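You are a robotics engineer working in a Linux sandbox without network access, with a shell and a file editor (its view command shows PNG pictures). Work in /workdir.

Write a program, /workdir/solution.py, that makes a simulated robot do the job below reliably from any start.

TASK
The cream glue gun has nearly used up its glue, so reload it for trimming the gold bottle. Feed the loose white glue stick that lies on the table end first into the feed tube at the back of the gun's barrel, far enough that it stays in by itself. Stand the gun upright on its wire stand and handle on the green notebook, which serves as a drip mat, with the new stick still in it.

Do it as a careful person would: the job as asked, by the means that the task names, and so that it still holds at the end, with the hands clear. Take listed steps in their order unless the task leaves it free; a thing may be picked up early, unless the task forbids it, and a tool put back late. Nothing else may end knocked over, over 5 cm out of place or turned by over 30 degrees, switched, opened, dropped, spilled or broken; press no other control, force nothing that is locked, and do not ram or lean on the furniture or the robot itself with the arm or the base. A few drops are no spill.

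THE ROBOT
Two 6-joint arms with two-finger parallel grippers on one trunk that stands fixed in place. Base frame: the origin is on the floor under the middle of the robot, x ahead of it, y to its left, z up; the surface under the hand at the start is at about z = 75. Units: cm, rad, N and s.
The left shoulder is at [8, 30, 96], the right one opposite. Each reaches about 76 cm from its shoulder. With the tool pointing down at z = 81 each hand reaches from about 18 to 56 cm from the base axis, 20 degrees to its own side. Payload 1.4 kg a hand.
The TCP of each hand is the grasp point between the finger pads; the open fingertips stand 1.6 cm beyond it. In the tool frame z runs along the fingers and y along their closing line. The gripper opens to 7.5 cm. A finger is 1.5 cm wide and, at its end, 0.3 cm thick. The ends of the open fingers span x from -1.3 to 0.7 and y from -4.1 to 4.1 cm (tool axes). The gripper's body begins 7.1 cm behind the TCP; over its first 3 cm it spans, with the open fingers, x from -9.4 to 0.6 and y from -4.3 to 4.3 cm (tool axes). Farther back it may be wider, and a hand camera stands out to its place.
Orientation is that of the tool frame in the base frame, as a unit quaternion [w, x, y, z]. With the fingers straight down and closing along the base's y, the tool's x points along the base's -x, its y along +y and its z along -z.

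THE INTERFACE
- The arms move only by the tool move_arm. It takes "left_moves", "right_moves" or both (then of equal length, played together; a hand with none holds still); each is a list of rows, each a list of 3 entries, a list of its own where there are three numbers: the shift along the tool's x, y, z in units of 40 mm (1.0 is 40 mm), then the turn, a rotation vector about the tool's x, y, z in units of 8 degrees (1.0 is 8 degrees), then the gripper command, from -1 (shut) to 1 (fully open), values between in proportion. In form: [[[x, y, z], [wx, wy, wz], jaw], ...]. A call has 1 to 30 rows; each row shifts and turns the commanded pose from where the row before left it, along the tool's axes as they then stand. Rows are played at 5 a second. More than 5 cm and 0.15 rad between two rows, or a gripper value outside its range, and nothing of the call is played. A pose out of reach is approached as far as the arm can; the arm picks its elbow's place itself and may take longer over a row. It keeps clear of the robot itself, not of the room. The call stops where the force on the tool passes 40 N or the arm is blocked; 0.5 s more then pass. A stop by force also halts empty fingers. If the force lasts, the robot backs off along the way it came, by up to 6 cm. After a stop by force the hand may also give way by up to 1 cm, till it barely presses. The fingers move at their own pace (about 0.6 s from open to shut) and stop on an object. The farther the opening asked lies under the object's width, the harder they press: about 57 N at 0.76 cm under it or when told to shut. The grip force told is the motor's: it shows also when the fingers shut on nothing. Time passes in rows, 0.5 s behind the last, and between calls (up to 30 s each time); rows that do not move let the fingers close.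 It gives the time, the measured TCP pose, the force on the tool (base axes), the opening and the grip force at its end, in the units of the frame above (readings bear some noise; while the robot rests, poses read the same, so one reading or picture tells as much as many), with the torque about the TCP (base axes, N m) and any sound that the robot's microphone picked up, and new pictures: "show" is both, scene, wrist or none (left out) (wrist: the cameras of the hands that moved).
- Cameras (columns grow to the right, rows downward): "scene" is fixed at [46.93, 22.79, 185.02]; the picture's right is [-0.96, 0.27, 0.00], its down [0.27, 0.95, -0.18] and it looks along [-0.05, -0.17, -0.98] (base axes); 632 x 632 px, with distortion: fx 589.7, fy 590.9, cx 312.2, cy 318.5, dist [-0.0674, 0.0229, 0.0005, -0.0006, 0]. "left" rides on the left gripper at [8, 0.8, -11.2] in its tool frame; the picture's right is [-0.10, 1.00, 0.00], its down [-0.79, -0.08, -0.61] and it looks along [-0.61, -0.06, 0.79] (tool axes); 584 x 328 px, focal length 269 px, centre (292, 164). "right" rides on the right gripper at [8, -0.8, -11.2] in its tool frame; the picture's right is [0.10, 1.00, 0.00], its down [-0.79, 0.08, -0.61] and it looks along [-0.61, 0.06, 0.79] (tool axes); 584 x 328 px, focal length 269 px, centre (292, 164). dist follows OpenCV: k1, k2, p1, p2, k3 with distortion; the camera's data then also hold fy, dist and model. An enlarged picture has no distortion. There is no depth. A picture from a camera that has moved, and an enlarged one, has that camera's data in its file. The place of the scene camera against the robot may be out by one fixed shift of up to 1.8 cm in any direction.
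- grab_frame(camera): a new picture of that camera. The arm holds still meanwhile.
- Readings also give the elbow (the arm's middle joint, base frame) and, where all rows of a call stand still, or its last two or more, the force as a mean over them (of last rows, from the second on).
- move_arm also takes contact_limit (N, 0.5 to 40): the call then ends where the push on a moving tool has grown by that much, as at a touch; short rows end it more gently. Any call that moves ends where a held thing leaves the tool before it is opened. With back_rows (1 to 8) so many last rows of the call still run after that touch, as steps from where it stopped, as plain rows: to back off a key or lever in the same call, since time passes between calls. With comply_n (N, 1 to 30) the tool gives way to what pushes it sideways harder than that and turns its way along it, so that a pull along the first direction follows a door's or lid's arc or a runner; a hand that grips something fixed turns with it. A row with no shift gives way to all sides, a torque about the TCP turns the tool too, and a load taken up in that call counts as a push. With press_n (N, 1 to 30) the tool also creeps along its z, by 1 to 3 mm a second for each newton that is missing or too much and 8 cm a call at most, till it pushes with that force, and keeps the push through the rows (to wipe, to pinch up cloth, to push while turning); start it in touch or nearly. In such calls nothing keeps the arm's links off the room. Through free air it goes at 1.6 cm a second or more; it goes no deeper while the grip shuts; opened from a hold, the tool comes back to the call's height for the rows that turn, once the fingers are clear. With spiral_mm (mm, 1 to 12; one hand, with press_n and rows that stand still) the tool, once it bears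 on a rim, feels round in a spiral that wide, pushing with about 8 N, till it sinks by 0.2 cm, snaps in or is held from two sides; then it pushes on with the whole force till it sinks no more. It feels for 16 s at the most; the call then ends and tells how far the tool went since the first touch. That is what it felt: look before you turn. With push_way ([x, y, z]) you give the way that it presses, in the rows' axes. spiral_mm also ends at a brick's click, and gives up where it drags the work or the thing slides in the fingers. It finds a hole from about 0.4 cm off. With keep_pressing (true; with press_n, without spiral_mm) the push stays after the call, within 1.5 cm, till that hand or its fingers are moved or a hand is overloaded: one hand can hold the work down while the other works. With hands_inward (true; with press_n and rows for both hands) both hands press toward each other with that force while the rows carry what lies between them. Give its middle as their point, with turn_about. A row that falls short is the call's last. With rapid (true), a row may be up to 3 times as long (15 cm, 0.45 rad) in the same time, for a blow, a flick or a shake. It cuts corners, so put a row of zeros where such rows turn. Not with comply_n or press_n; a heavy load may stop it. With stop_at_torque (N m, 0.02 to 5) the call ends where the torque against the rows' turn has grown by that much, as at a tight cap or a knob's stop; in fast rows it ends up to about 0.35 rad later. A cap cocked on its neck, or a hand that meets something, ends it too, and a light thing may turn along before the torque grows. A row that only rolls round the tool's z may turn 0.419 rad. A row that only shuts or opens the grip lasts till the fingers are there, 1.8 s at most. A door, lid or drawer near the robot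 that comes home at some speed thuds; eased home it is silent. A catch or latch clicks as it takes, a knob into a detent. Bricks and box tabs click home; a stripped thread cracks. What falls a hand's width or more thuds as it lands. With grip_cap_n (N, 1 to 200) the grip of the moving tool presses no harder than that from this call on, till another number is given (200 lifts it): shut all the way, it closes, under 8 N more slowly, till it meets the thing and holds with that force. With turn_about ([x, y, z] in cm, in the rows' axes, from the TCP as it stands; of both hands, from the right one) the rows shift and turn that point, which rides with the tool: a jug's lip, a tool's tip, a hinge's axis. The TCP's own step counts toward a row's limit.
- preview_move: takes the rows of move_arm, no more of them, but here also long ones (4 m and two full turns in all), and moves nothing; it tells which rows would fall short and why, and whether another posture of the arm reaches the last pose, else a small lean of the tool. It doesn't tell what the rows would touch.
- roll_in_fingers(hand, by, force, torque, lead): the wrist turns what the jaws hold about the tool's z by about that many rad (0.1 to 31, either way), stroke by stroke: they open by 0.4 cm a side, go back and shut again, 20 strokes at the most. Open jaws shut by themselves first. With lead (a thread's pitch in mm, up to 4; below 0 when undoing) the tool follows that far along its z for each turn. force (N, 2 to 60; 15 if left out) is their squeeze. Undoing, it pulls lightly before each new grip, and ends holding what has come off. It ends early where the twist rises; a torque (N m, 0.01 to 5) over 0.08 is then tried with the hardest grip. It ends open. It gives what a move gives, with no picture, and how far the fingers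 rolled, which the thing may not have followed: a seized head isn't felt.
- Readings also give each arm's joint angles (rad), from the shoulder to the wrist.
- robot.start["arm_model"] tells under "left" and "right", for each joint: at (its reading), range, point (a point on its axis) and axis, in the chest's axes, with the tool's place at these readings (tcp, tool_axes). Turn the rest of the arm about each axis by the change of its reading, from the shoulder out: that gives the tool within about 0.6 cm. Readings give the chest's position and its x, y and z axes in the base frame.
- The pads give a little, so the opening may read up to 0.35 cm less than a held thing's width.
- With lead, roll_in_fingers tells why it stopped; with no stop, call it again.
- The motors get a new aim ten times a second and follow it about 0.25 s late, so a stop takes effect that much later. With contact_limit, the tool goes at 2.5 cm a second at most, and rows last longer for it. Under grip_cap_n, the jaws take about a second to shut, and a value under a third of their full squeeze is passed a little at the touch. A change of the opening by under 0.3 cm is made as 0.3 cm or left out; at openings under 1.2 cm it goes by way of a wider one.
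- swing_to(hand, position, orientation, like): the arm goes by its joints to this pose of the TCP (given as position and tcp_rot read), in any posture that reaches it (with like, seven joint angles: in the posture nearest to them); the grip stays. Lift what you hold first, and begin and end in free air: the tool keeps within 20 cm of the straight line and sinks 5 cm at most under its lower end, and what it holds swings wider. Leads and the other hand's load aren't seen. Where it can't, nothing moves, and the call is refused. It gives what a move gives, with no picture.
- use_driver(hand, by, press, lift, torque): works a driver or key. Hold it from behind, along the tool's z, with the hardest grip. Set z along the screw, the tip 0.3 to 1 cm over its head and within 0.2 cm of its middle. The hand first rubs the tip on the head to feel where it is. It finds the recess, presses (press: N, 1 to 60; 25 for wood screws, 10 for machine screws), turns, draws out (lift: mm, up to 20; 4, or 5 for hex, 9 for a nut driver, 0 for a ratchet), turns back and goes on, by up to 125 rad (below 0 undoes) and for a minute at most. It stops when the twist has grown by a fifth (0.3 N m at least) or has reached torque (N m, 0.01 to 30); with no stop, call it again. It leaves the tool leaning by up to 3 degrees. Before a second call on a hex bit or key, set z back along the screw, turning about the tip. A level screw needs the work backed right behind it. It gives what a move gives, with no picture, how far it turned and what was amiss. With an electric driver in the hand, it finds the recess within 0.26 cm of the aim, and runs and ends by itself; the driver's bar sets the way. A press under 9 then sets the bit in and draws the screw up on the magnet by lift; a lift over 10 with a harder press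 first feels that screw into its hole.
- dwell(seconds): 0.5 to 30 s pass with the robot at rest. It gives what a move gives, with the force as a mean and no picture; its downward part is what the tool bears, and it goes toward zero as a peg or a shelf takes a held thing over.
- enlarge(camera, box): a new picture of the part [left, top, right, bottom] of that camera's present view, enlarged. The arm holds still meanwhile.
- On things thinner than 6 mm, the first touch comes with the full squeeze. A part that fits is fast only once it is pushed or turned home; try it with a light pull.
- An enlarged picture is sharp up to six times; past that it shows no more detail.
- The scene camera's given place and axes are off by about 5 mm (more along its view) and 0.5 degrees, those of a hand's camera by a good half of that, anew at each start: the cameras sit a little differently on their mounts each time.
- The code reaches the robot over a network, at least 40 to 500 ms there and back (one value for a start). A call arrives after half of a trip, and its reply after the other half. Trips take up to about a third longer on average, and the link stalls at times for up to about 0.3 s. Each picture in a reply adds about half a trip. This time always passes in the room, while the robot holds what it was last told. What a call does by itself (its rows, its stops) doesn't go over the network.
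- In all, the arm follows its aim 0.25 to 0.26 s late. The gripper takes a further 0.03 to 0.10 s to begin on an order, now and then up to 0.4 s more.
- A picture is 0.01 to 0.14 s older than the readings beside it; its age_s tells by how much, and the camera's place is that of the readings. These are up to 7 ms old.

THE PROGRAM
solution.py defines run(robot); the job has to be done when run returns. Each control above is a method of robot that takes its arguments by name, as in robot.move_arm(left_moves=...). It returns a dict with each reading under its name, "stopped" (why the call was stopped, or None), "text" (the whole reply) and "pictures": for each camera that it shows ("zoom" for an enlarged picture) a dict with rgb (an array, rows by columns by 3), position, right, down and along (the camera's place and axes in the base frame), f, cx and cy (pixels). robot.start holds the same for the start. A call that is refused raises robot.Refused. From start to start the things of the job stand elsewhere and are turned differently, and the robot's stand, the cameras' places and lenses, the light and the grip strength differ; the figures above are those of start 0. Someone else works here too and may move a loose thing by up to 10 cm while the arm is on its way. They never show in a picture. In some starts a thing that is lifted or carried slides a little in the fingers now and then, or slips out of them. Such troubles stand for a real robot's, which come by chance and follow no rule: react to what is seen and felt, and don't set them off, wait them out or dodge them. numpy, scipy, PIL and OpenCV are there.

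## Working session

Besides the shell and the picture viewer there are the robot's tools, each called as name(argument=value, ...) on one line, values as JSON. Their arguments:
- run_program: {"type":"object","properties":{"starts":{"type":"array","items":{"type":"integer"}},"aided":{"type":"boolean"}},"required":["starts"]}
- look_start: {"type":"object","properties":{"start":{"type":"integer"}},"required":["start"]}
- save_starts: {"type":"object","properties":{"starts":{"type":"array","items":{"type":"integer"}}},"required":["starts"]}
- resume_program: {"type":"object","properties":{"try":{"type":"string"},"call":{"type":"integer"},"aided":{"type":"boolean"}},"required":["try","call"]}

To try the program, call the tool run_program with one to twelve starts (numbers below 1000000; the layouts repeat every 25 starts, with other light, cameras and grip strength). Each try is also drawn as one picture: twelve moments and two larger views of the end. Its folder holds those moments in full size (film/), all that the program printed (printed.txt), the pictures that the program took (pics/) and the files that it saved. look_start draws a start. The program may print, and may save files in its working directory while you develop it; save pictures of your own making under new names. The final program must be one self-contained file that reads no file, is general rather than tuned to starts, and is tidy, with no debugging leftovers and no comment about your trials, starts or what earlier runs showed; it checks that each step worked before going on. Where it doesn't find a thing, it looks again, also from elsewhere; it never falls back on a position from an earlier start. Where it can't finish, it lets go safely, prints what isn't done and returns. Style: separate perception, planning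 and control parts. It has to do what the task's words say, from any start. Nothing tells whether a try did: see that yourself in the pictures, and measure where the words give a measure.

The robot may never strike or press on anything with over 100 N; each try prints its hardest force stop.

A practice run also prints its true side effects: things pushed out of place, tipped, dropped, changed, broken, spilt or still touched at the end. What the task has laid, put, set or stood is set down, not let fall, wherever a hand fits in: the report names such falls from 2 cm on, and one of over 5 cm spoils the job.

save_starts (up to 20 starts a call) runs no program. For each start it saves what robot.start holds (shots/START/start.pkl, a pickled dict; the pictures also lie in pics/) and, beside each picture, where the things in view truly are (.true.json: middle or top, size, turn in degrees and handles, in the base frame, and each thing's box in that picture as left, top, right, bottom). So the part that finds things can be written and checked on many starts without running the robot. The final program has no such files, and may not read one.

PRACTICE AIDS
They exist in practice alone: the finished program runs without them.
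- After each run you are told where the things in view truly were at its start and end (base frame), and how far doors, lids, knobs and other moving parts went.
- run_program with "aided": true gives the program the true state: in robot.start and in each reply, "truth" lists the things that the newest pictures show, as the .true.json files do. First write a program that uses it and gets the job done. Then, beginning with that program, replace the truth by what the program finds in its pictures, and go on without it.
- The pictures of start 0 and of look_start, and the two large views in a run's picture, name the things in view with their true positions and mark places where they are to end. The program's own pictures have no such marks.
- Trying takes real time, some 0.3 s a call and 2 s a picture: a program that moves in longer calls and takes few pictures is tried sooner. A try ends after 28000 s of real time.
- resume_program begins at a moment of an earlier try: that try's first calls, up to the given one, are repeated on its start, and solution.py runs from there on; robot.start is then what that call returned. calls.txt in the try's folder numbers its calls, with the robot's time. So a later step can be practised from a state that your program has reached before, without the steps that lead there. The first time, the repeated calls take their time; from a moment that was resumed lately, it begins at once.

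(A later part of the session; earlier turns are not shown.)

```bash
cd /workdir; cat src/d2_feed.py src/f_plan.py src/e_arm.py
```

```text
class FeedGauge:
    """Measures the held stick against the feed tube, with the scene camera and the hand's camera.

    Each camera sees the tube's collar and the stick at once, so neither's true place need be known.
    """

    def __init__(self, cameras, hand, gun, held):
        self.cameras, self.hand = cameras, hand
        self.gun = gun                  # as the scene camera has it
        self.held = held                # the stick in the tool's axes
        self.skew = Pose([0, 0, 0])     # takes the hand's readings to the scene camera's frame
        self.locked = False

    @property
    def tube(self):
        """The tube's mouth, in the frame of the hand's readings."""
        return self.skew.inverse() @ self.gun @ TUBE

    @property
    def way(self):
        return self.tube.R[:, 1]

    @property
    def tip(self):
        """The stick's tip now, in the tube's axes: aside, deep, up."""
        return (self.tube.inverse() @ self.hand.pose @ self.held)(STICK_TIP)

    def measure(self, with_stick=True):
        """Takes new pictures; tells whether they showed the collar and, if asked for, the stick."""
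        scene = self.cameras.close_up("scene", self.gun(MOUTH), 5)
        landmarks = self.tube([EY, -5 * EY, -13.5 * EZ])
        wrist = self.cameras.close_up(self.hand.side, landmarks, 1.5 if self.locked else 3)
        self.locked = any(self._fit_tube(scene, wrist, search)
                          and (not with_stick or self._fit_stick(scene, wrist.moved(self.skew), search))
                          for search in ((False, True) if self.locked else (True,)))
        return self.locked

    def _fit_tube(self, scene, wrist, search):
        gun = gun_from_above(scene, self.gun, 3.0 if search else 1.2).pose
        collar = fit_outline([COLLAR], gun, [scene], [0.3, 0.3, 0, 0, 0, 0], (0.8, 0.4, 0.2))
        seen = gun_from_hand(wrist, self.skew.inverse() @ collar.pose, 3.5 if search else 1.0, collar.pose)
        near_collar = fit_outline([COLLAR], seen.pose, [wrist], [0.1] * 3 + [0] * 3, (0.2, 0.12))
        say('gauge',search,[round(q,2) for q in(seen.quality(),collar.quality(), near_collar.quality())])
        if min(seen.quality(), collar.quality(), near_collar.quality()) < 0.5:
            return False
        self.gun, self.skew = collar.pose, collar.pose @ near_collar.pose.inverse()
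        return True

    def _fit_stick(self, scene, wrist, search):
        tool = self.skew @ self.hand.pose
        stick = tool @ self.held
        if search:
            stick = slide_outline(STICK, stick, wrist, steps_along(stick.R.T, [0.6, 2.0, 0.8], 0.12), 0.12)
            stick = fit_outline(STICK, stick, [wrist], [0.3, 0.3, 0.3, 0.07, 0, 0.03], (0.3, 0.2)).pose
        sight = unit(stick(STICK_TIP) - wrist.pose.p)
        stick = slide_outline(STICK, stick, scene, steps_along([sight], [1.2 if search else 0.3], 0.06), 0.06)
        tip_shows = (self.gun.inverse()(stick(STICK_TIP)) - MOUTH) @ BORE < -0.4
        freedom = [0.3, 0.3 * tip_shows, 0.3, 0.07, 0, 0.07]
        fit = fit_outline(STICK, stick, [scene, wrist], freedom, (0.25, 0.2, 0.15), STICK_TIP)
        say('gauge stick',search,fit.quality(0), fit.quality(1))
        if min(fit.quality(0), fit.quality(1)) < 0.35:
            return False
        self.held = tool.inverse() @ fit.pose
        return True


class Eyes:
    """Finds the things of the job, and looks again where one does not show."""

    def __init__(self, cameras):
        self.cameras = cameras

    def _search(self, name, guesses, confirm):
        for camera in self.cameras.viewpoints():
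            for guess in guesses(self.cameras.whole(camera)):
                pose = confirm(guess, camera)
                if pose is not None:
                    return pose
        raise Trouble(f"the {name} is nowhere to be seen")

    def find_gun(self):
        def ranked(picture):
            fits = [gun_from_above(picture, guess, 2.0, parts=ANY_GUN)
                    for posture in (STANDING, *FALLEN) for guess in gun_guesses(picture, posture)]
            return [fit.pose for fit in sorted(fits, key=Fit.evidence, reverse=True)[:2]]

        return self._search("glue gun", ranked, self.gun_at)

    def find_stick(self):
        return self._search("glue stick", stick_guesses, self.stick_at)

    def find_book(self):
        return self._search("notebook", book_guesses, self.book_at)

    def find_free_spots(self, gun, near):
        """Spots on the table for the gun, at most a hand's width from this place."""
        spots = np.array([*near(GUN_HOLD)[:2], TABLE_Z]) + steps_along([EX, EY], [10, 10], 5)
        return barest(self.cameras.whole("scene"), spots, gun)

    def gun_at(self, expected, camera="scene"):
        """The gun at rest, if it is about there."""
        picture = self.cameras.close_up(camera, expected(GUN_ENDS), 4)
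        fit = gun_from_above(picture, expected, 2.0, 8 * DEG, 3.9 * DEG * stands(expected), ANY_GUN)
        say('gun_at',fit.quality(),fit.quality(part=0),fit.pose([0,2.33,6.4]),fit.pose.yaw/DEG,fit.pose.tilt/DEG,gt())
        return fit.pose if fit.quality() > 0.35 and fit.quality(part=GUN.index(COLLAR)) > 0.4 else None

    def stick_at(self, expected, camera="scene"):
        """The lying stick, if it is about there."""
        near = camera != "scene"
        picture = self.cameras.close_up(camera, expected([STICK_TIP, -STICK_TIP]), 3.5)
        fit = lying_stick(picture, expected, 3.0 if near else 1.0, 1.0 if near else 0.0)
        say('stick_at',camera,fit.quality(),fit.pose.p,fit.pose.yaw/DEG)
        return fit.pose if fit.quality() > 0.55 and is_plain_rod(picture, fit.pose) else None

    def book_at(self, expected, camera="scene"):
        """The notebook, if it is about there."""
        picture = self.cameras.close_up(camera, expected(BOOK[0].points), 3)
        fit = lying_book(picture, expected)
        say('book_at',fit.quality(),fit.pose.p,fit.pose.yaw/DEG,green_match(picture, fit.pose))
        return fit.pose if fit.quality() > 0.2 and green_match(picture, fit.pose) > 0.93 else None

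    def gun_ahead(self, side, expected, reach):
        """The gun as the hand that comes to take it sees it."""
        picture = self.cameras.close_up(side, expected([MOUTH + EZ, NOZZLE, *FEET]), 3)
        fit = gun_from_hand(picture, expected, reach)
        say('gun_ahead',fit.quality(),fit.pose(GUN_HOLD)-expected(GUN_HOLD),turn_vector(fit.pose.R@expected.R.T)/DEG)
        return fit.pose if fit.quality() > 0.3 else None

    def held_gun(self, expected, grip):
        """The gun in the hand. From above, its tilt shows well only while it is about upright."""
        picture = self.cameras.close_up("scene", expected(GUN_ENDS), 6)
        parts, lean = ANY_GUN + [grip.hand], 12.1 * DEG * stands(expected)
        fit = gun_from_above(picture, expected, 3.0, 0, 0.32 * lean, parts)
        if fit.quality() < 0.6:
            fit = max(fit, gun_from_above(picture, expected, 4.0, 8 * DEG, lean, parts), key=Fit.evidence)
        say('held_gun',fit.quality(),fit.pose([0,2.33,6.4]),fit.pose.yaw/DEG,fit.pose.tilt/DEG,fit.pose.R[2,:2]/DEG,gt(),'ev',fit.evidence())
        return fit.pose if fit.quality() > 0.33 and fit.evidence() > 8 else None

    def stick_depth(self, gun):
        """How deep the stick sits in the gun, if it does."""
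        picture = self.cameras.close_up("scene", (gun @ TUBE)([[0, 0, 0], -2 * STICK_TIP]), 3)
        return depth_in_tube(picture, fit_outline([COLLAR], gun, [picture], [0.3, 0.3, 0, 0, 0, 0], (0.4, 0.2)).pose)


# ======================================================================================
# Planning: grasps and places
# ======================================================================================

def best(options, what):
    """The choice with the highest score among (score, choice) pairs."""
    if not options:
        raise Trouble(f"{what} is out of reach")
    return max(options, key=lambda option: option[0])[1]


def lookout(arm, place):
    """Poses high over the table: 0 is well out of the scene camera's way, the others look at the table."""
    x, y = arm.points[0, :2]
    ahead, outward = ((26, 14), (32, -2), (38, -18), (42, 2))[place]
    tool = Pose([x + ahead, y + np.sign(y) * outward, TABLE_Z + 29.5], axes_from(-EZ, -EX))
    return arm.in_reach(tool.turned(-EY * (0.8 if place else 0.3)))


def held_stick(lean):
    """The stick in the tool's axes, with the fingers leaning toward its tip."""
    along = np.array([np.cos(lean), 0, np.sin(lean)])
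    return Pose([0, 0, 1.1], np.column_stack([EY, along, np.cross(EY, along)]))


@dataclass
class StickGrasp:
    heading: float      # of the end that will go in
    roll: float
    held: Pose

    def tool(self, stick):
        yaw = self.heading + wrapped(stick.yaw - self.heading, np.pi)
        return Pose(stick.p, turn(EZ * yaw) @ turn(EY * self.roll)) @ self.held.inverse()


def plan_stick_grasp(arm, stick, gun, obstacles, opening):
    """A grasp across the stick's middle that leaves one end free and in the hand camera's view."""
    hand = np.vstack([gripper_points(opening), CAMERA_POINTS])
    options = []
    for end, roll, lean in product((0, np.pi), range(-36, 37, 6), (28, 20, 12)):
        grasp = StickGrasp(stick.yaw + end, roll * DEG, held_stick(lean * DEG))
        tool = grasp.tool(stick)
        reach = arm.margin(tool.shifted(-EZ), tool.shifted(5 * EZ))
        swept = gun.inverse()(np.vstack([tool(hand) + EZ * height for height in (0, 2, 4)]))
        room = min(part.clearance(swept) for part in obstacles)
        if reach > 0.03 and room > 0:
            options.append((6 * min(reach, 0.3) + 1.5 * min(room, 2.5) - 0.04 * abs(roll) + 0.06 * lean
                            - 0.03 * tool(arm.wrist_in_tool)[0], grasp))
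    return best(options, "the glue stick")


def feed_pose(tube, held, roll, tip):
    """The tool with the stick along the bore and its tip at this place (tube axes)."""
    return tube @ Pose(np.asarray(tip) - STICK_TIP, turn(EY * roll)) @ held.inverse()


def feed_rolls(arm, tube, held):
    """Rolls of the feeding hand round the bore at which its camera looks on from the side, with the joints' room."""
    for roll in np.array([-75, -65, -55, 55, 65, 75]) * DEG:
        reach = arm.margin(*(feed_pose(tube, held, roll, EY * depth) for depth in (-3, 7)))
        if reach > 0.1:
            yield reach, roll


def plan_feed_roll(arm, tube, held):
    options = []
    for reach, roll in feed_rolls(arm, tube, held):
        toward_robot = (tube.R @ turn(EY * roll))[0, 2] < 0
        options.append((min(reach, 0.4) + toward_robot - 0.2 * abs(abs(roll) - 65 * DEG), roll))
    return best(options, "the feed tube")


def plan_gun_swing(arm, gun, grip):
    """How far askew the hand has to come to reach the gun."""
    options = []
    for swing in np.linspace(-grip.most_swing, grip.most_swing, 31):
        reach = arm.margin((gun @ grip.tool).turned(EZ * swing))
        if reach > 0.08:
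            options.append((min(reach, 0.3) - 0.8 * abs(swing), swing))
    return best(options, "the glue gun")


def ease(arm, gun, grip):
    """The room that the joints have for taking or leaving the gun there; more than 0.3 rad is no better."""
    tool = gun @ grip.tool
    return min(arm.margin(tool, tool.shifted(4 * EZ)), 0.3)


def places_at(spots, posture):
    return [Pose.level(*spot, yaw) @ posture for spot in spots for yaw in np.arange(0, 360, 10) * DEG]


def turn_cost(gun, place):
    """Each turn of the gun drags its cord about."""
    return 0.06 * abs(wrapped(place.yaw - gun.yaw))


def plan_righting(arm, other_arm, gun, spots):
    """The next move for a fallen gun: the arm, its grip, and the place where the gun is put.

    `arm` stands it up if it can. Otherwise either arm first lays it where that can be done.
    """
    righting = side_grip(gun, BARE_BARREL, -10 * DEG, 15 * DEG)
    if ease(arm, gun, righting) > 0.15:
        takes, then, posture = [(arm, righting)], TOP_GRIP, STANDING
    else:
        grips = [side_grip(gun, stretch, lean * DEG, roll * DEG)
                 for stretch, lean, roll in product((BARE_BARREL, BARE_HANDLE), (10, 25, 40), (0, -15, 15))]
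        takes, then, posture = product((arm, other_arm), grips), righting, FALLEN[int(gun.R[2, 0] < 0)]
    places = [(ease(arm, place, then), place) for place in places_at(spots, posture)]
    options = []
    for taker, grip in takes:
        taking = ease(taker, gun, grip)
        for going_on, place in places if taking > 0.1 else []:
            room = min(taking, ease(taker, place, grip))
            if room > 0.1:
                options.append((room + max(going_on, 0) - turn_cost(gun, place), (taker, grip, place)))
    return best(options, "the fallen glue gun")


def ease_of_feeding(arm, gun):
    """The room that the joints have for feeding a stick into the gun where it stands."""
    return max((reach for reach, _ in feed_rolls(arm, gun @ TUBE, held_stick(28 * DEG))), default=0.0)


def plan_feed_place(holding_arm, feeding_arm, gun, spots):
    """Where to stand the gun so that it can be held and fed."""
    rooms = [(min(ease(holding_arm, place, TOP_GRIP), ease_of_feeding(feeding_arm, place)), place)
             for place in places_at(spots, STANDING)]
    return best([(room - turn_cost(gun, place), place) for room, place in rooms if room > 0.1], "the feed tube")


def room_on_book(book, points):
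    """How far inside the notebook's edge the outermost of these points lies."""
    return (BOOK_HALF - np.abs(book.inverse()(np.atleast_2d(points))[:, :2])).min()


def plan_stand(arm, book, heading):
    """Where the gun is to stand: feet well on the notebook, nozzle over it, the hand on the robot's side."""
    options = []
    for yaw, middle in product(np.arange(0, 360, 4) * DEG, (1.6, 2.4, 3.2, 3.9)):
        gun = book @ Pose.level(0, 0, 0, yaw) @ Pose(-EY * middle)
        feet, nozzle = room_on_book(book, gun(FEET)), room_on_book(book, gun(NOZZLE))
        if feet < 1.0 or gun.R[0, 1] > -0.3:
            continue
        tool = gun @ TOP_GRIP.tool
        reach = arm.margin(tool.shifted(-2 * EZ), tool.shifted(9 * EZ).turned(-0.2 * gun.R[:, 0]))
        if reach > 0.03:
            options.append((min(feet, 2.2) + 0.7 * min(nozzle, 1.3) + 6 * min(reach, 0.3)
                            - 0.2 * abs(wrapped(gun.yaw - heading)), gun))
    return best(options, "the notebook")


# ======================================================================================
# Planning: what an arm can reach
# ======================================================================================

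class ArmModel:
    """Kinematics of one arm: base yaw, three pitch joints, wrist yaw and roll."""

    LEAST_BEND = 0.25

    def __init__(self, model, chest):
        used = np.linalg.norm(model["axis"], axis=1) > 0.5
        self.rest = np.array(model["at"])[used]
        self.limits = np.array(model["range"])[used]
        self.points = chest(np.array(model["point"])[used])
        self.axes = unit(np.array(model["axis"])[used]) @ chest.R.T
        self.tool = chest @ Pose(model["tcp"], Rotation.from_matrix(np.array(model["tool_axes"]).T).as_matrix())
        wrist = self.points[5] + self.axes[5] * ((self.points[4] - self.points[5]) @ self.axes[5])
        self.wrist_in_tool = self.tool.inverse()(wrist)
        ahead = np.cross(self.axes[1], EZ)
        self.rest_bearing = np.arctan2(ahead[1], ahead[0])
        flat = np.array([[(p - self.points[0]) @ ahead, p[2]] for p in (*self.points[1:4], wrist)])
        links = np.diff(flat, axis=0)
        self.shoulder = flat[0]
        self.lengths = np.linalg.norm(links, axis=1)
        self.rest_slopes = np.arctan2(links[:, 0], links[:, 1])
        self.rest_slopes[1:] %= 2 * np.pi
        straight = self.rest[2] - (self.rest_slopes[1] - self.rest_slopes[0])
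        self.limits[2, 0] = straight + self.LEAST_BEND

    def forward(self, joints):
        """The tool's pose, and a point and the direction of each joint's axis."""
        motion, points, axes = Pose([0, 0, 0]), [], []
        for point, axis, change in zip(self.points, self.axes, joints - self.rest):
            points.append(motion(point))
            axes.append(motion.R @ axis)
            motion = motion @ Pose([0, 0, 0]).turned(axis * change, point)
        return motion @ self.tool, np.array(points), np.array(axes)

    def inverse(self, pose):
        """The joint angles for this pose; for one too far off, those of the stretched arm."""
        wrist, pointing = pose(self.wrist_in_tool), pose.R[:, 2]
        out = (wrist - self.points[0]) * [1, 1, 0]
        last_slope = np.pi - np.arctan2(pointing @ unit(out), -pointing[2])
        span = (np.array([np.linalg.norm(out), wrist[2]]) - self.shoulder
                - self.lengths[2] * np.array([np.sin(last_slope), np.cos(last_slope)]))
        upper, lower = self.lengths[:2]
        bend = np.arccos(np.clip((span @ span - upper ** 2 - lower ** 2) / (2 * upper * lower), -1, 1))
        slope = np.arctan2(*span) - np.arctan2(lower * np.sin(bend), upper + lower * np.cos(bend))
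        joints = self.rest.copy()
        joints[0] += (np.arctan2(out[1], out[0]) - self.rest_bearing) * self.axes[0, 2]
        joints[1:4] += np.diff(np.array([slope, slope + bend, last_slope]) - self.rest_slopes, prepend=0)
        for joint, column in ((4, 2), (5, 0)):
            reached, _, axes = self.forward(joints)
            axis, have, want = axes[joint], reached.R[:, column], pose.R[:, column]
            joints[joint] += np.arctan2(np.cross(have, want) @ axis, have @ want - (have @ axis) * (want @ axis))
        return joints

    def margin(self, *poses):
        """The least room that any joint has left at these poses (below 0: out of reach)."""
        joints = np.array([self.inverse(pose) for pose in poses])
        return min((joints - self.limits[:, 0]).min(), (self.limits[:, 1] - joints).min())

    def limited(self, joints):
        return np.clip(joints, self.limits[:, 0], self.limits[:, 1])

    def in_reach(self, pose):
        """This pose, drawn toward the shoulder or pushed away from it as far as the joints need."""
        inward = unit((self.points[0] - pose(self.wrist_in_tool)) * [1, 1, 0])
        options = [pose.shifted(inward * shift) for shift in sorted(np.arange(-10, 25, 0.5), key=abs)]
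        return next((option for option in options if self.margin(option) > 0.1), pose)

    def jacobian(self, joints, point):
        """How a point that rides with the tool, and the tool's axes, move with each joint."""
        _, points, axes = self.forward(joints)
        return np.vstack([np.cross(axes, point - points).T, axes.T])

    def route(self, start, goal):
        """Poses from start to goal: the straight way if that is in reach, else the way by the joints."""
        shares = np.linspace(0, 1, 13)[1:]
        straight = [start.toward(goal, share) for share in shares]
        steps = np.diff([self.inverse(pose) for pose in [start] + straight], axis=0)
        if self.margin(*straight) > min(0.02, self.margin(start, goal) - 0.01) and np.abs(steps).max() < 0.6:
            return [goal]
        first, last = self.inverse(start), self.inverse(goal)
        return [self.forward(first + share * (last - first))[0] for share in shares[:-1]] + [goal]
```

```bash
cd /workdir; cat src/a_geometry.py src/b_shapes.py; cat dev/spy.py dev/sub.py dev/none.py
```

```text
"""Reload the glue gun and stand it on the notebook.

The left hand holds the standing gun, while the right one picks up the loose stick and feeds it
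in under the eyes of two cameras. The left hand then lifts the gun and stands it on the notebook.
Units are cm, rad and N. Parts: geometry, shapes, perception, planning, control, the job.
"""
from contextlib import suppress
from copy import copy
from dataclasses import dataclass
from itertools import product

import cv2
import numpy as np
from scipy import ndimage
from scipy.spatial import ConvexHull
from scipy.spatial.transform import Rotation

TABLE_Z = 75.0
DEG = np.pi / 180
EX, EY, EZ = np.eye(3)


class Trouble(Exception):
    """A step of the job did not work."""


# ======================================================================================
# Geometry
# ======================================================================================

def unit(v):
    v = np.asarray(v, float)
    return v / np.linalg.norm(v, axis=-1, keepdims=True)


def turn(vector):
    """The rotation matrix of a rotation vector."""
    return cv2.Rodrigues(np.asarray(vector, float))[0]


def turn_vector(matrix):
    return Rotation.from_matrix(matrix).as_rotvec()


def turn_between(a, b):
    """The smallest rotation vector that takes direction a to direction b."""
    axis = np.cross(a, b)
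    size = np.linalg.norm(axis)
    return axis / size * np.arctan2(size, a @ b) if size > 1e-9 else np.zeros(3)


def axes_from(z, x):
    """Right-handed axes with this z, and with x as near to the given one as can be."""
    z = unit(z)
    x = unit(x - z * (z @ x))
    return np.column_stack([x, np.cross(z, x), z])


def wrapped(angle, period=2 * np.pi):
    return (angle + period / 2) % period - period / 2


class Pose:
    """A place p and axes R (as columns)."""

    def __init__(self, p, R=np.eye(3)):
        self.p = np.array(p, float)
        self.R = np.array(R, float)

    @classmethod
    def level(cls, x, y, z, yaw):
        return cls([x, y, z], turn(EZ * yaw))

    def __call__(self, points):
        return np.asarray(points, float) @ self.R.T + self.p

    def __matmul__(self, other):
        return Pose(self(other.p), self.R @ other.R)

    def inverse(self):
        return Pose(-self.R.T @ self.p, self.R.T)

    def shifted(self, shift):
        return Pose(self.p + shift, self.R)

    def turned(self, vector, about=None):
        about = self.p if about is None else about
        rotation = turn(vector)
        return Pose(about + rotation @ (self.p - about), rotation @ self.R)

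    def toward(self, other, share):
        return Pose(self.p + share * (other.p - self.p),
                    turn(share * turn_vector(other.R @ self.R.T)) @ self.R)

    def distance(self, other):
        return np.linalg.norm(self.p - other.p)

    def angle(self, other):
        return np.linalg.norm(turn_vector(other.R @ self.R.T))

    @property
    def yaw(self):
        """How far the y axis is turned about the vertical."""
        return np.arctan2(-self.R[0, 1], self.R[1, 1])

    @property
    def tilt(self):
        return np.arccos(np.clip(self.R[2, 2], -1, 1))


# ======================================================================================
# Shapes of the things of the job
# ======================================================================================

class Part:
    """A convex piece of a thing, all of one colour. One without a colour only hides others."""

    def __init__(self, colour, points):
        hull = ConvexHull(np.vstack(points))
        self.colour = colour
        self.points = hull.points[hull.vertices]
        self.faces = np.unique(hull.equations.round(4), axis=0)

    def hides(self, eye, points, grown=0.0):
        """For each point, whether this part lies on the way from the eye to it."""
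        normals, offsets = self.faces[:, :3], self.faces[:, 3] - grown
        height = normals @ eye + offsets
        slope = (points - eye) @ normals.T
        crossing = -height / np.where(np.abs(slope) < 1e-9, 1e-9, slope)
        enters = np.where(slope < -1e-9, crossing, 0.0).max(axis=1)
        leaves = np.where(slope >= -1e-9, crossing, 1.0).min(axis=1)
        return enters < np.minimum(leaves, 1.0)

    def clearance(self, points):
        """A lower bound on the distance of the nearest of these points."""
        return (points @ self.faces[:, :3].T + self.faces[:, 3]).max(axis=1).min()


def ring(centre, axis, radius, count=32):
    angles = np.arange(count) * 2 * np.pi / count
    return centre + radius * (np.outer(np.cos(angles), EX)
                              + np.outer(np.sin(angles), np.cross(EX, unit(axis))))


def rib(top_y, top_z, low_y, low_z, half_width, squareness):
    """A rounded cross-section of the gun's housing between two points of its profile."""
    angles = np.arange(24) * np.pi / 12
    across, up = (np.sign(v) * np.abs(v) ** squareness for v in (np.cos(angles), np.sin(angles)))
    top, low = np.array([0, top_y, top_z]), np.array([0, low_y, low_z])
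    return (top + low) / 2 + np.outer(across, EX * half_width) + np.outer(up, (top - low) / 2)


# The gun's own axes, as it stands: y toward the nozzle, z up, the origin under the tube's mouth.
TUBE = Pose([0.0, 0.0, 11.96], turn(-31 * DEG * EX))      # at the mouth, with y down the bore
MOUTH, BORE = TUBE.p, TUBE.R[:, 1]
BORE_DEPTH = 4.0
NOZZLE = MOUTH + 16.6 * BORE
GUN_HOLD = np.array([0.0, 4.6, 9.0])      # on the barrel, clear of trigger, switch and stand
GUN_ENDS = np.array([[0.0, -9.6, 0.8], MOUTH, NOZZLE])
FEET = np.array([[-2.7, 8.75, 0], [2.7, 8.75, 0], [-1.0, -5.6, 0], [1.0, -5.6, 0]])
COLLAR = Part("black", [ring(MOUTH, BORE, 1.01), ring(MOUTH + 0.48 * BORE, turn(0.17 * EX) @ BORE, 1.05)])
BARREL = Part("cream", [rib(*section, 0.51) for section in (
    (0.85, 12.5, 0.05, 10.85, 1.07), (2.05, 13.06, 0.45, 9.65, 1.67), (4.8, 11.25, 2.8, 7.95, 1.8),
    (8.0, 9.9, 5.7, 6.2, 1.62), (11.25, 7.9, 8.75, 3.95, 1.5), (12.5, 6.2, 10.4, 2.85, 1.42),
    (12.9, 5.35, 11.8, 3.55, 1.08))])
HANDLE = Part("cream", [rib(*section, 0.42) for section in (
    (-7.95, 2.5, -5.65, 0.15, 1.14), (-7.8, 2.97, -5.15, 0.17, 1.48), (-4.27, 6.6, -2.0, 3.3, 1.53),
    (1.35, 10.9, 3.25, 7.8, 1.5))])
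NOZZLE_SLEEVE = Part("black", [ring(MOUTH + 14.65 * BORE, BORE, 0.9), ring(MOUTH + 16.1 * BORE, BORE, 0.45)])
CORD_SLEEVE = Part("black", [ring([0, -7.5, 1.15], [0, 1, 0.2], 0.5), ring([0, -9.6, 0.75], [0, 1, 0.2], 0.36)])
TRIGGER = Part("black", [(x, y, z) for x in (-0.6, 0.6)
                         for y, z in ((-1.2, 3.9), (0, 2.8), (1.5, 2.2), (2.7, 2.15), (3.2, 6.6), (1.5, 6.2))])
STAND_BAR = Part("black", [(x, y, z) for x in (-2.5, 2.5) for y in (8.65, 8.85) for z in (0.02, 0.22)])
GUN = [COLLAR, BARREL, HANDLE, NOZZLE_SLEEVE, CORD_SLEEVE, TRIGGER, STAND_BAR]

# How the gun can rest on level ground, with its middle over the origin.
STANDING = Pose([0, -2.4, 0])
FALLEN = [Pose([6 * side, -2.4, 2.2], turn(0.02 * EX) @ turn(-93 * DEG * side * EY)) for side in (1, -1)]


def stands(gun):
    return gun.tilt < 45 * DEG


def underside(gun):
    """The height of the gun's lowest point."""
    return min(gun(part.points)[:, 2].min() for part in GUN)


def at_rest(gun, ground):
    """The gun as it would settle on ground of this height."""
    posture = max([STANDING, *FALLEN], key=lambda pose: pose.R[2] @ gun.R[2])
    return Pose.level(*(gun @ posture.inverse()).p[:2], ground, gun.yaw) @ posture


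# The stick's own axes: y along it, toward the end that goes in first.
STICK_HALF, STICK_RADIUS = 5.0, 0.55
STICK_TIP = EY * STICK_HALF
STICK = [Part("white", [ring(end * STICK_TIP, EY, STICK_RADIUS) for end in (-1, 1)])]

# The gun as it shows whether or not a stick stands out of its tube.
ANY_GUN = GUN + [Part(None, [ring(MOUTH - out * BORE, BORE, STICK_RADIUS) for out in (0, 6.5)])]

# The notebook's own axes: y along it, the origin in the middle of its cover.
BOOK_HALF = np.array([7.3, 10.5])
BOOK_HEIGHT = 1.3
BOOK = [Part("green", [(x * BOOK_HALF[0], y * BOOK_HALF[1], z) for x in (-1, 1) for y in (-1, 1) for z in (-0.1, 0)])]


def gripper_points(opening):
    """Points on the fingers and the body of a gripper, in the tool's axes."""
    half = opening / 2
    edges = [np.linspace([tip, side * (half + 0.4), 1.6], [root, side * (half + 2.2), -7.0], 7)
             for side in (-1, 1) for tip, root in ((0.7, 0.0), (-1.3, -7.5))]
    body = [(x, y, z) for x in np.linspace(-9.4, 0.6, 6) for y in np.linspace(-4.5, 4.5, 5) for z in (-7.1, -10, -13)]
    return np.vstack([*edges, body])


CAMERA_POINTS = np.array([(x, y, z) for x in (3, 6, 10) for y in (-2.5, 0, 2.5) for z in (-13, -10)])
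WRIST_POINTS = np.array([(x, y, -21) for x in (-10, 0) for y in (-3.5, 3.5)])


@dataclass
class GunGrip:
    """A way to hold the gun, in the gun's axes."""

    tool: Pose
    width: float            # of what the fingers shut on
    opening: float          # of the fingers as they come and go
    way_in: np.ndarray      # points to where the hand comes from
    way_out: np.ndarray     # takes the open fingers off the gun
    most_swing: float       # how far askew the hand may come; the gun turns by that as it is gripped

    @property
    def hand(self):
        return Part(None, [self.tool(gripper_points(self.width)), self.tool(WRIST_POINTS)])


# From over the nozzle of the standing gun, with a finger on either side of the barrel.
TOP_GRIP = GunGrip(Pose(GUN_HOLD, axes_from([0, -np.sin(65 * DEG), -np.cos(65 * DEG)], EY)), 3.45, 7.5,
                   np.array([0, 1, 0.25]), np.array([0, 2.7, 9.3]), 30 * DEG)

# The bare stretches of barrel and handle, with y toward their free ends, and how thick they are.
BARE_BARREL = TUBE @ Pose([0, 9.6, 0.2]), 4.8
BARE_HANDLE = Pose([0, -4.5, 3.5], turn(-135 * DEG * EX)), 3.9


def side_grip(gun, stretch, lean, roll):
    """Across a stretch of the fallen gun from above, leaning toward its free end and rolled round it."""
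    (middle, width), side = stretch, np.sign(gun.R[2, 0])
    tool = middle @ Pose(0.6 * side * EX, turn(-side * roll * EY) @ turn(side * lean * EZ) @ axes_from(-side * EX, EY))
    return GunGrip(tool, width, width + 2, -tool.R[:, 2], -7 * tool.R[:, 2], 8 * DEG)



# ---- development only: log every reply ----
import pickle as _pk, traceback as _tb
np.set_printoptions(precision=2,suppress=True,linewidth=200)
LOG=[]; TAG=['']; TRUTH={}; LINES=[]
def say(*a): LINES.append(f'[{len(LOG)-1}] '+' '.join(str(round(float(x),2)) if isinstance(x,(float,np.floating)) else str(x) for x in a))
class Spy:
    def __init__(s,r):
        s._r=r; s.start=r.start; s.Refused=r.Refused; s._note('start',r.start)
    def _note(s,n,rep):
        LOG.append((TAG[0] or n,rep)); TAG[0]=''
        for t in rep.get('truth') or []: TRUTH[t['name']]=t
        if rep.get('stopped'): say('STOPPED',rep['stopped'])
        for l in rep.get('text','').split('\n'):
            if 'out of reach' in l or 'sound' in l or 'heard' in l: say('TEXT',l)
    def __getattr__(s,n):
        def f(**kw):
            rep=getattr(s._r,n)(**kw); s._note(n+':'+kw.get('camera',''),rep); return rep
        return f
_note0=Hand.note
def _note(self,reading,aim):
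    ok=_note0(self,reading,aim); LOG[-1][1]['_aim_'+self.side]=(self.aim.p,self.aim.R); return ok
Hand.note=_note
def tdepth():
    s=TRUTH.get('glue stick'); tb=TRUTH.get('glue gun feed tube')
    if not s or not tb: return None
    if s['centre'][2]<0: return 9.99
    return float(9-np.linalg.norm(np.array(s['centre'])-np.array(tb['top'])))
_print=print
def print(*a): _print(*a); say('PRINT',*a)
def gt():
    t=TRUTH.get('glue gun'); return t and (t['centre'],t['yaw']+90,t['tilt'])
def tag(t): TAG[0]=t
def _wrap(fn):
    def run(robot):
        try: fn(Spy(robot))
        except Exception: print(_tb.format_exc()[-900:])
        finally:
            _pk.dump(LOG,open('log.pkl','wb')); open('log.txt','w').write('\n'.join(LINES)+'\n')
    return run
def sub(f,a,b):
    f='/workdir/src/'+f; s=open(f).read()
    if b in s and a not in s: print('already',f); return
    assert s.count(a)==1,(f,a,s.count(a)); open(f,'w').write(s.replace(a,b))
```

```bash
cd /workdir; cat src/c_track.py; cat dev/lib.py dev/faults.py dev/plan1.py dev/ev.py
```

```text
# ======================================================================================
# Perception: pictures, colours, and fitting a shape's outline
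# ======================================================================================

class Picture:
    """A camera picture with the place and lens that took it."""

    def __init__(self, data):
        self.rgb = np.asarray(data["rgb"])
        axes = np.column_stack([data["right"], data["down"], data["along"]])
        self.pose = Pose(data["position"], Rotation.from_matrix(axes).as_matrix())
        self.focal = np.array([data["f"], data.get("fy") or data["f"]], float)
        self.centre = np.array([data["cx"], data["cy"]], float) - 0.5
        self.dist = np.array(data["dist"], float) if data.get("dist") is not None else None
        self.size = np.array(self.rgb.shape[1::-1])

    def moved(self, motion):
        """The same picture, as if taken from a place moved by this much."""
        twin = copy(self)
        twin.pose = motion @ self.pose
        return twin

    def project(self, points):
        local = (np.asarray(points, float) - self.pose.p) @ self.pose.R
        depth = np.maximum(local[..., 2], 0.5)
        x, y = local[..., 0] / depth, local[..., 1] / depth
        if self.dist is not None:
            k1, k2, p1, p2, k3 = self.dist
            r2 = np.minimum(x * x + y * y, 2.0)
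            gain = 1 + r2 * (k1 + r2 * (k2 + r2 * k3))
            x, y = (x * gain + 2 * p1 * x * y + p2 * (r2 + 2 * x * x),
                    y * gain + p1 * (r2 + 2 * y * y) + 2 * p2 * x * y)
        return np.stack([x, y], axis=-1) * self.focal + self.centre

    def scale(self, points):
        """Pixels to the cm at these points."""
        return self.focal[0] / np.maximum((points - self.pose.p) @ self.pose.R[:, 2], 0.5)

    def shows(self, pixels, border=2):
        return ((pixels >= border) & (pixels <= self.size - 1 - border)).all(axis=-1)


def sample(image, pixels, outside=None):
    """The image's values at these pixels; beyond its border the nearest ones, or `outside`."""
    flat = np.asarray(pixels, np.float32).reshape(-1, 2)
    count, width = len(flat), 1024
    grid = np.zeros((count // width + 1, width, 2), np.float32)
    grid.reshape(-1, 2)[:count] = np.clip(flat, -9, 9999)
    mode = cv2.BORDER_REPLICATE if outside is None else cv2.BORDER_CONSTANT
    values = cv2.remap(image, grid, None, cv2.INTER_LINEAR, borderMode=mode, borderValue=outside or 0)
    return values.reshape(-1, *image.shape[2:])[:count].reshape(*pixels.shape[:-1], *image.shape[2:])


def ramp(value, low, high):
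    return np.clip((value - low) / (high - low), 0, 1)


def tones(rgb):
    """Log brightness, green against red, and blue against red."""
    logs = np.log(np.asarray(rgb, np.float32) + 12)
    return np.stack([logs.mean(axis=-1), logs[..., 1] - logs[..., 0], logs[..., 2] - logs[..., 0]], axis=-1)


def greenness(tone):
    return ramp(np.minimum(tone[..., 1], tone[..., 1] - tone[..., 2]), 0.1, 0.22)


def outline(parts, pose, picture, spacing):
    """Points on the visible outline of each part: own place, outward normal in the picture, part."""
    eye = pose.inverse()(picture.pose.p)
    places, normals, owners = [], [], []
    for index, part in enumerate(parts):
        world = pose(part.points)
        if part.colour is None or ((world - picture.pose.p) @ picture.pose.R[:, 2]).min() < 1.0:
            continue
        pixels = picture.project(world)
        first = cv2.convexHull(pixels.astype(np.float32), returnPoints=False)[:, 0]
        second = np.roll(first, -1)
        sides = pixels[second] - pixels[first]
        lengths = np.linalg.norm(sides, axis=1) / picture.scale(world[first]) + 1e-9
        ends = np.cumsum(lengths)
        step = spacing * (0.5 if part.colour in ("black", "white") else 1.0)
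        marks = np.arange(step / 2, ends[-1], step)
        side = np.searchsorted(ends, marks)
        share = (1 - (ends[side] - marks) / lengths[side])[:, None]
        place = part.points[first[side]] * (1 - share) + part.points[second[side]] * share
        normal = unit(sides[side][:, ::-1] * [1, -1])
        normal *= np.sign(np.sum(normal * (pixels[first[side]] - pixels.mean(axis=0)), axis=1))[:, None]
        keep = picture.shows(picture.project(pose(place)))
        for other in parts:
            if other is not part and keep.any():
                alike = other.colour == part.colour
                probe = place[keep] + unit(place[keep] - eye) * (30.0 if alike else -0.4)
                keep[keep] = ~other.hides(eye, probe, 0.1 if alike else 0.0)
        places.append(place[keep])
        normals.append(normal[keep])
        owners.append(np.full(keep.sum(), index))
    if not places:
        return np.zeros((0, 3)), np.zeros((0, 2)), np.zeros(0, int)
    return np.vstack(places), np.vstack(normals), np.concatenate(owners)


def edge_likeness(colours, far_in, inner, outer, far_out):
    """How much four tones in a row look like the rim of a part of this colour."""
    near, far = outer - inner, far_out - far_in
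    rise, fall = np.minimum(near, far), -np.maximum(near, far)
    black_rim = ramp(rise[..., 0], 0.05, 0.6) * ramp(inner[..., 0], np.log(125), np.log(85))
    on_wood = ramp(fall[..., 1], 0.02, 0.2)
    on_green = greenness(outer) * (1 - greenness(inner))
    on_cream = 0.9 * ramp(fall[..., 2], 0.01, 0.08) * (colours == "white")
    on_lighter = 0.9 * ramp(rise[..., 0], 0.02, 0.2) * ramp(rise[..., 1], 0.3, 0.2)
    on_darker = 0.6 * ramp(fall[..., 0], 0.05, 0.5)
    pale_rim = np.max([on_wood, on_green, on_cream, on_lighter, on_darker], axis=0)
    pale_rim = pale_rim * ramp(inner[..., 0], np.log(55), np.log(80)) * (1 - greenness(far_in))
    green_rim = greenness(inner) * (1 - greenness(outer))
    return np.select([colours == "black", colours == "green"], [black_rim, green_rim], pale_rim)


class Outline:
    """A shape's expected outline in one picture."""

    def __init__(self, parts, pose, picture, spacing):
        self.picture = picture
        self.places, self.normals, self.owners = outline(parts, pose, picture, spacing)
        self.pixels = picture.project(pose(self.places))
        self.scale = picture.scale(pose(self.places))
        self.colours = np.array([part.colour for part in parts])[self.owners, None]
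        self.across = (self.normals * self.scale[:, None])[:, None]


def steps_along(directions, reaches, step):
    """A grid of shifts along these directions, each as far as its reach to either side."""
    marks = [np.arange(-round(reach / step), round(reach / step) + 1) * step for reach in reaches]
    return np.stack(np.meshgrid(*marks), axis=-1).reshape(-1, len(marks)) @ np.array(directions)


def slide_outline(parts, pose, picture, shifts, step):
    """The pose shifted by that one of `shifts` (`step` cm apart) at which the outline meets most edges."""
    rim = Outline(parts, pose, picture, max(2 * step, 0.3))
    if len(rim.places) < 8:
        return pose
    scale = np.median(rim.scale)
    image = tones(cv2.GaussianBlur(picture.rgb.astype(np.float32), (0, 0), max(0.7, 0.5 * step * scale)))
    spots = picture.project(pose(rim.places)[:, None] + shifts)
    gap = max(step, 1.5 / scale)
    likeness = edge_likeness(rim.colours, *(sample(image, spots + k * gap * rim.across) for k in (-1.5, -1, 1, 1.5)))
    far = np.sum(shifts ** 2, axis=1)
    score = (likeness * picture.shows(spots)).mean(axis=0) * (1 - 0.2 * far / far.max())
    return pose.shifted(shifts[score.argmax()])


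class EdgeProbes(Outline):
    """Short lines across a shape's expected outline, with how much each spot looks like its edge."""

    STEPS = 20

    def __init__(self, parts, pose, picture, reach, spacing=0.3):
        super().__init__(parts, pose, picture, spacing)
        self.offsets = np.linspace(-reach, reach, 2 * self.STEPS + 1)
        self.strength = np.zeros((len(self.places), len(self.offsets)))
        if len(self.places):
            self._measure(reach / self.STEPS, spacing)

    def _measure(self, step, spacing):
        typical = np.median(self.scale)
        blur = max(0.7, 0.6 * step * typical)
        image = cv2.GaussianBlur(self.picture.rgb.astype(np.float32), (0, 0), blur)
        along = self.across[..., ::-1] * [1, -1]
        spots = self.pixels[:, None] + self.offsets[None, :, None] * self.across
        gap = 1.6 * np.hypot(blur, 0.8) / typical

        def colour_at(shift):
            return np.mean([sample(image, spots + shift * gap * self.across + k * spacing * along)
                            for k in (-0.15, 0.0, 0.15)], axis=0)

        likeness = edge_likeness(self.colours, *(tones(colour_at(shift)) for shift in (-2.2, -1, 1, 2.2)))
        steepness = np.linalg.norm(colour_at(1 / 3) - colour_at(-1 / 3), axis=-1)
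        span = 2 * int(1.5 * gap / step) + 1
        crest = (steepness / (ndimage.maximum_filter1d(steepness, max(span, 3), axis=1) + 1e-6)) ** 3
        self.strength = likeness * crest * self.picture.shows(spots)

    def expected(self, pose):
        """Where on each line the outline lies for this pose (cm, outward)."""
        moved = self.picture.project(pose(self.places)) - self.pixels
        return np.sum(moved * self.normals, axis=-1) / self.scale

    def pull(self, pose, window):
        """For each line: where the edge nearest to the outline lies, and how sure that is."""
        nearness = np.exp(-0.5 * ((self.offsets - self.expected(pose)[:, None]) / window) ** 2)
        weighted = self.strength * nearness
        best = self.offsets[weighted.argmax(axis=1)]
        step = self.offsets[1] - self.offsets[0]
        width = np.maximum(2.5 * step, 3.0 / self.scale)[:, None]
        mass = self.strength ** 2 * (np.abs(self.offsets - best[:, None]) <= width) + 1e-12
        return (mass * self.offsets).sum(axis=1) / mass.sum(axis=1), weighted.max(axis=1)


@dataclass
class Fit:
    pose: Pose
    support: list       # for each picture: how well each outline point lies on an edge
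    owners: list        # for each picture: the part that each outline point belongs to

    def quality(self, picture=0, part=None):
        chosen = self.support[picture] if part is None else self.support[picture][self.owners[picture] == part]
        return float(chosen.sum() / max(len(chosen), 8))

    def evidence(self):
        """Grows with the length of outline that is borne out, so a pose gains nothing by being hidden."""
        return float(np.sum(self.support[0] - 0.25))


def fit_outline(parts, pose, pictures, freedom, reaches, about=(0, 0, 0), prior=None):
    """Move a shape until its outline lies on the edges in the pictures.

    `freedom` tells how far it may be from `prior` (from its first pose if there is none): shifts
    along its own axes, then turns round them about the point `about`. `reaches` are the widths
    of the search, round by round.
    """
    about = np.asarray(about, float)
    prior = prior or pose
    stiffness = np.diag(1 / np.maximum(freedom, 1e-5) ** 2)

    def nudged(base, twist):
        return base @ Pose(twist[:3]).turned(twist[3:], about + twist[:3])

    for reach in reaches:
        probes = [EdgeProbes(parts, pose, picture, reach) for picture in pictures]
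        for window in np.array([0.6, 0.45, 0.35, 0.25, 0.25]) * reach:
            away = prior.inverse() @ pose
            matrix = stiffness.copy()
            vector = -stiffness @ np.concatenate([away(about) - about, turn_vector(away.R)])
            for probe in probes:
                if not len(probe.places):
                    continue
                now = probe.expected(pose)
                slopes = np.column_stack([(probe.expected(nudged(pose, 1e-4 * e)) - now) / 1e-4
                                          for e in np.eye(6)])
                found, sure = probe.pull(pose, window)
                weights = (sure / (0.03 + window)) ** 2
                matrix += slopes.T @ (slopes * weights[:, None])
                vector += slopes.T @ (weights * (found - now))
            pose = nudged(pose, np.linalg.solve(matrix, vector))
    support = [probe.pull(pose, 0.3 * reaches[-1])[1] if len(probe.places) else np.zeros(0) for probe in probes]
    return Fit(pose, support, [probe.owners for probe in probes])


import glob,pickle,sys,json,time
sys.path.insert(0,'/workdir/dev')
exec(compile(''.join(open(f).read() for f in sorted(glob.glob('/workdir/src/*.py'))),'/workdir/solution_all.py','exec'))
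from mont import mont
np.set_printoptions(precision=2,suppress=True,linewidth=200)
def draw(pic,items,scale=1.0):
    im=cv2.resize(pic.rgb,None,fx=scale,fy=scale,interpolation=cv2.INTER_CUBIC)
    for parts,pose in items:
        pl,n,o=outline(parts,pose,pic,.2)
        for u,k in zip((pic.project(pose(pl))+.5)*scale-.5,o):
            cv2.circle(im,(int(u[0]*16),int(u[1]*16)),14,{'black':(0,255,0),'cream':(0,0,255),'white':(255,0,255)}.get(parts[k].colour,(0,255,255)),-1,cv2.LINE_AA,4)
    return im
def load(run): return pickle.load(open(sorted(glob.glob(f'/workdir/runs/{run}*/log.pkl'),key=len)[0],'rb'))
def tr(rep,name):
    for t in rep.get('truth') or []:
        if t['name']==name: return t
def say(*a): print(*a)
def pose_at(L,i,side):
    r=[x for n,x in L[:i+1] if side+'_position' in x][-1]; w,x,y,z=r[side+'_tcp_rot']
    return Pose(r[side+'_position'],Rotation.from_quat([x,y,z,w]).as_matrix())
def pic_at(L,i): return Picture(list(L[i][1]['pictures'].values())[0])
def models(st):
    chest=Pose(st["chest position"],np.array(st["chest axes"]).T); return [ArmModel(st['arm_model'][s],chest) for s in('left','right')]
def show(ims,cols=3,scale=1.0): mont(ims,'/workdir/pics/m.png',cols,scale)
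def tdepth(): return None
def gt(): return None
def true_gun(r):
    g,tb,ws=(tr(r,k) for k in('glue gun','glue gun feed tube','wire stand'))
    if not(g and tb and ws): return None
    W=np.array([g['centre'],g['handles'][0],tb['top'],ws['pivot'],ws['handles'][0]])
    M=np.array([[0,-7.3,81.4],[0,-13.4,79.2],[0,-6.2,84.9],[0,-.6,78.7],[0,-.9,75.2]])-[0,-9.63,75]
    R=Rotation.align_vectors(W-W.mean(0),M-M.mean(0))[0].as_matrix()
    return Pose(W.mean(0)-R@M.mean(0),R)
def lines(run,key):
    import re
    d=sorted(glob.glob(f'/workdir/runs/{run}*'),key=len)[0]
    return [(int(re.match(r'\[(\d+)\]',l).group(1)),l.strip()) for l in open(d+'/log.txt') if key in l]
def tg(L,i):
    while true_gun(L[i][1]) is None: i-=1
    return true_gun(L[i][1])

# ---- development only: inject faults to exercise the recovery ----
BOOKS=[(54.6,34.2),(55.2,37.8),(45.8,27.0),(47.3,25.0),(65.1,27.7),(42.1,24.2),(60.3,31.1),(47.5,31.4),(56.6,24.5),(58.6,32.6),(56,29),(58.3,33.6),(49,37.8)]
def once(cls,name,fn):
    old=getattr(cls,name)
    def new(self,*a,**k):
        setattr(cls,name,old); say('FAULT',name); return fn(self,old,*a,**k)
    setattr(cls,name,new)
def drop(hand): hand.set_opening(min(hand.gap+2.5,7.5)); hand.set_opening(0)
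def f_mid(share,h):
    def fn(s,old,place):
        tool=s.tool_for(place); a=s.hand.aim
        s.hand.move(s.hand.model.in_reach(Pose([*a.p[:2],tool.p[2]+22],a.R)),2)
        s.hand.move(s.hand.model.in_reach(s.hand.aim.toward(tool.shifted(22*EZ),share)),2)
        s.hand.move(s.hand.aim.shifted((h-22)*EZ),2); drop(s.hand); s.check_hold()
    once(GunHand,'carry_to',fn)
def topple(s,way):
    s.hand.rise(8,2); s.hand.move(s.hand.aim.turned(s.gun.R[:,1]*way*0.45)); drop(s.hand); s.check_hold()
def f_topple(way): once(GunHand,'lift',lambda s,old:topple(s,way))
def f_topple_first(way): once(GunHand,'take',lambda s,old,*a:(old(s,*a),topple(s,way)))
def f_stick_way():
    def fn(s,old,*a,**k): drop(s.hand); return old(s,*a,**k)
    once(FeedGauge,'measure',fn)
def f_stick_lift(): once(StickHand,'_line_up',lambda s,old,*a:(drop(s.hand),old(s,*a))[1])
def f_stick_mouth(): once(StickHand,'_line_up',lambda s,old,*a:(old(s,*a),drop(s.hand)))
def f_short(d):
    def fn(s,old,*a):
        s.FEED_DEPTH=d; old(s,*a); del s.FEED_DEPTH
    once(StickHand,'push',fn)
def f_book(*d):
    def fn(s,old):
        once(Eyes,'find_book',lambda e,o:o(e).shifted([*d,0])); return old(s)
    once(Job,'stand_gun',fn)
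def f_gun(*d): once(Eyes,'find_gun',lambda e,o:o(e).shifted([*d,0]))
def f_slide(when,along,pitch):
    def fn(s,old,*a,**k):
        if when=='first': s.held=s.held@Pose(EY*along,turn(EX*pitch*DEG)); return old(s,*a,**k)
        old(s,*a); g=s.gauge; g.held=g.held@Pose(EY*along,turn(EX*pitch*DEG))
    once(FeedGauge,'measure',fn) if when=='first' else once(StickHand,'_line_up',fn)
def f_abort(d):
    def fn(s,old,*a):
        s.FEED_DEPTH=d; old(s,*a); del s.FEED_DEPTH; raise Trouble('injected')
    once(StickHand,'push',fn)
def run(robot):
    b=TRUTH['notebook']['centre']; k=int(np.argmin([np.hypot(b[0]-x,b[1]-y) for x,y in BOOKS]))
    _print('fault',PLAN[k]); exec(PLAN[k]); Job(robot).run()
PLAN={0:'f_topple(1)',1:'f_topple(1)',2:'f_mid(1,9)',3:'f_topple_first(-1)',4:'f_abort(1.8)',5:'f_stick_way()',6:'f_topple(1)',7:'f_stick_mouth()',8:'f_short(2.5)',9:'f_topple(-1)',10:'f_topple(-1)',11:'f_stick_lift()',12:'f_stick_way()'}
from lib import *
import os
def ev(d):
    L=pickle.load(open(d+'/log.pkl','rb'))
    first={};last={}
    for n,r in L:
        for t in r.get('truth') or []:
            first.setdefault(t['name'],t); last[t['name']]=t
    log=open(d+'/log.txt').read().split('\n'); pr=open(d+'/printed.txt').read().strip().replace('\n',' | ')
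    T=[r['time_s'] for n,r in L if 'time_s' in r][-1]
    out=f"{os.path.basename(d)} {len(L)}c {T:.0f}s"
    if 'glue gun' in last:
        g,b,s,tb=(last[k] for k in('glue gun','notebook','glue stick','glue gun feed tube'))
        ds=[9-np.linalg.norm(np.array(tr(r,'glue stick')['centre'])-np.array(tr(r,'glue gun feed tube')['top'])) for n,r in L[-25:] if tr(r,'glue stick') and tr(r,'glue gun feed tube')]
        gun=Pose.level(*g['centre'][:2],g['centre'][2]-6.4,(g['yaw']+90)*DEG)@Pose([0,-2.33,0])
        book=Pose.level(*b['centre'],(b['yaw']+(90 if b['size'][0]>b['size'][1] else 0))*DEG)
        out+=f" depth {np.mean(ds) if ds[-1]>-100 else 99:.2f} tilt {g['tilt']} z {g['centre'][2]} feet {room_on_book(book,gun(FEET)):.1f} noz {room_on_book(book,gun(NOZZLE)):.1f} yaw {g['yaw']+90:.0f} stand {last['wire stand']['now']}"
        mv=[]
        for k in first:
            if 'centre' in first[k] and not any(w in k for w in('glue gun','wire stand','heat switch','loaded')) and k!='glue stick':
                dd=np.linalg.norm(np.array(first[k]['centre'])-last[k]['centre'])
                ck=[c for c in first[k] if 'corner' in c]
                if ck:
                    ang=lambda t:np.arctan2(*(np.array(t[ck[0]])[[2,3]].mean(0)-np.array(t[ck[0]])[[0,1]].mean(0))[1::-1])/DEG
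                    da=wrapped(ang(last[k])-ang(first[k]),360)
                else: da=wrapped(last[k].get('yaw',0)-first[k].get('yaw',0),360)
                if dd>0.7 or abs(da)>4: mv.append(f"{k.split()[0][:6]}.{k.split()[-1][:6]} {dd:.1f}/{da:.0f}")
        out+=' moved: '+', '.join(mv)
    print(out+('\n     '+pr if pr else ''))
for a in sys.argv[1:]:
    for d in sorted(glob.glob(f'/workdir/runs/{a}*'),key=lambda d:int(d.split('start')[1])): ev(d)
```

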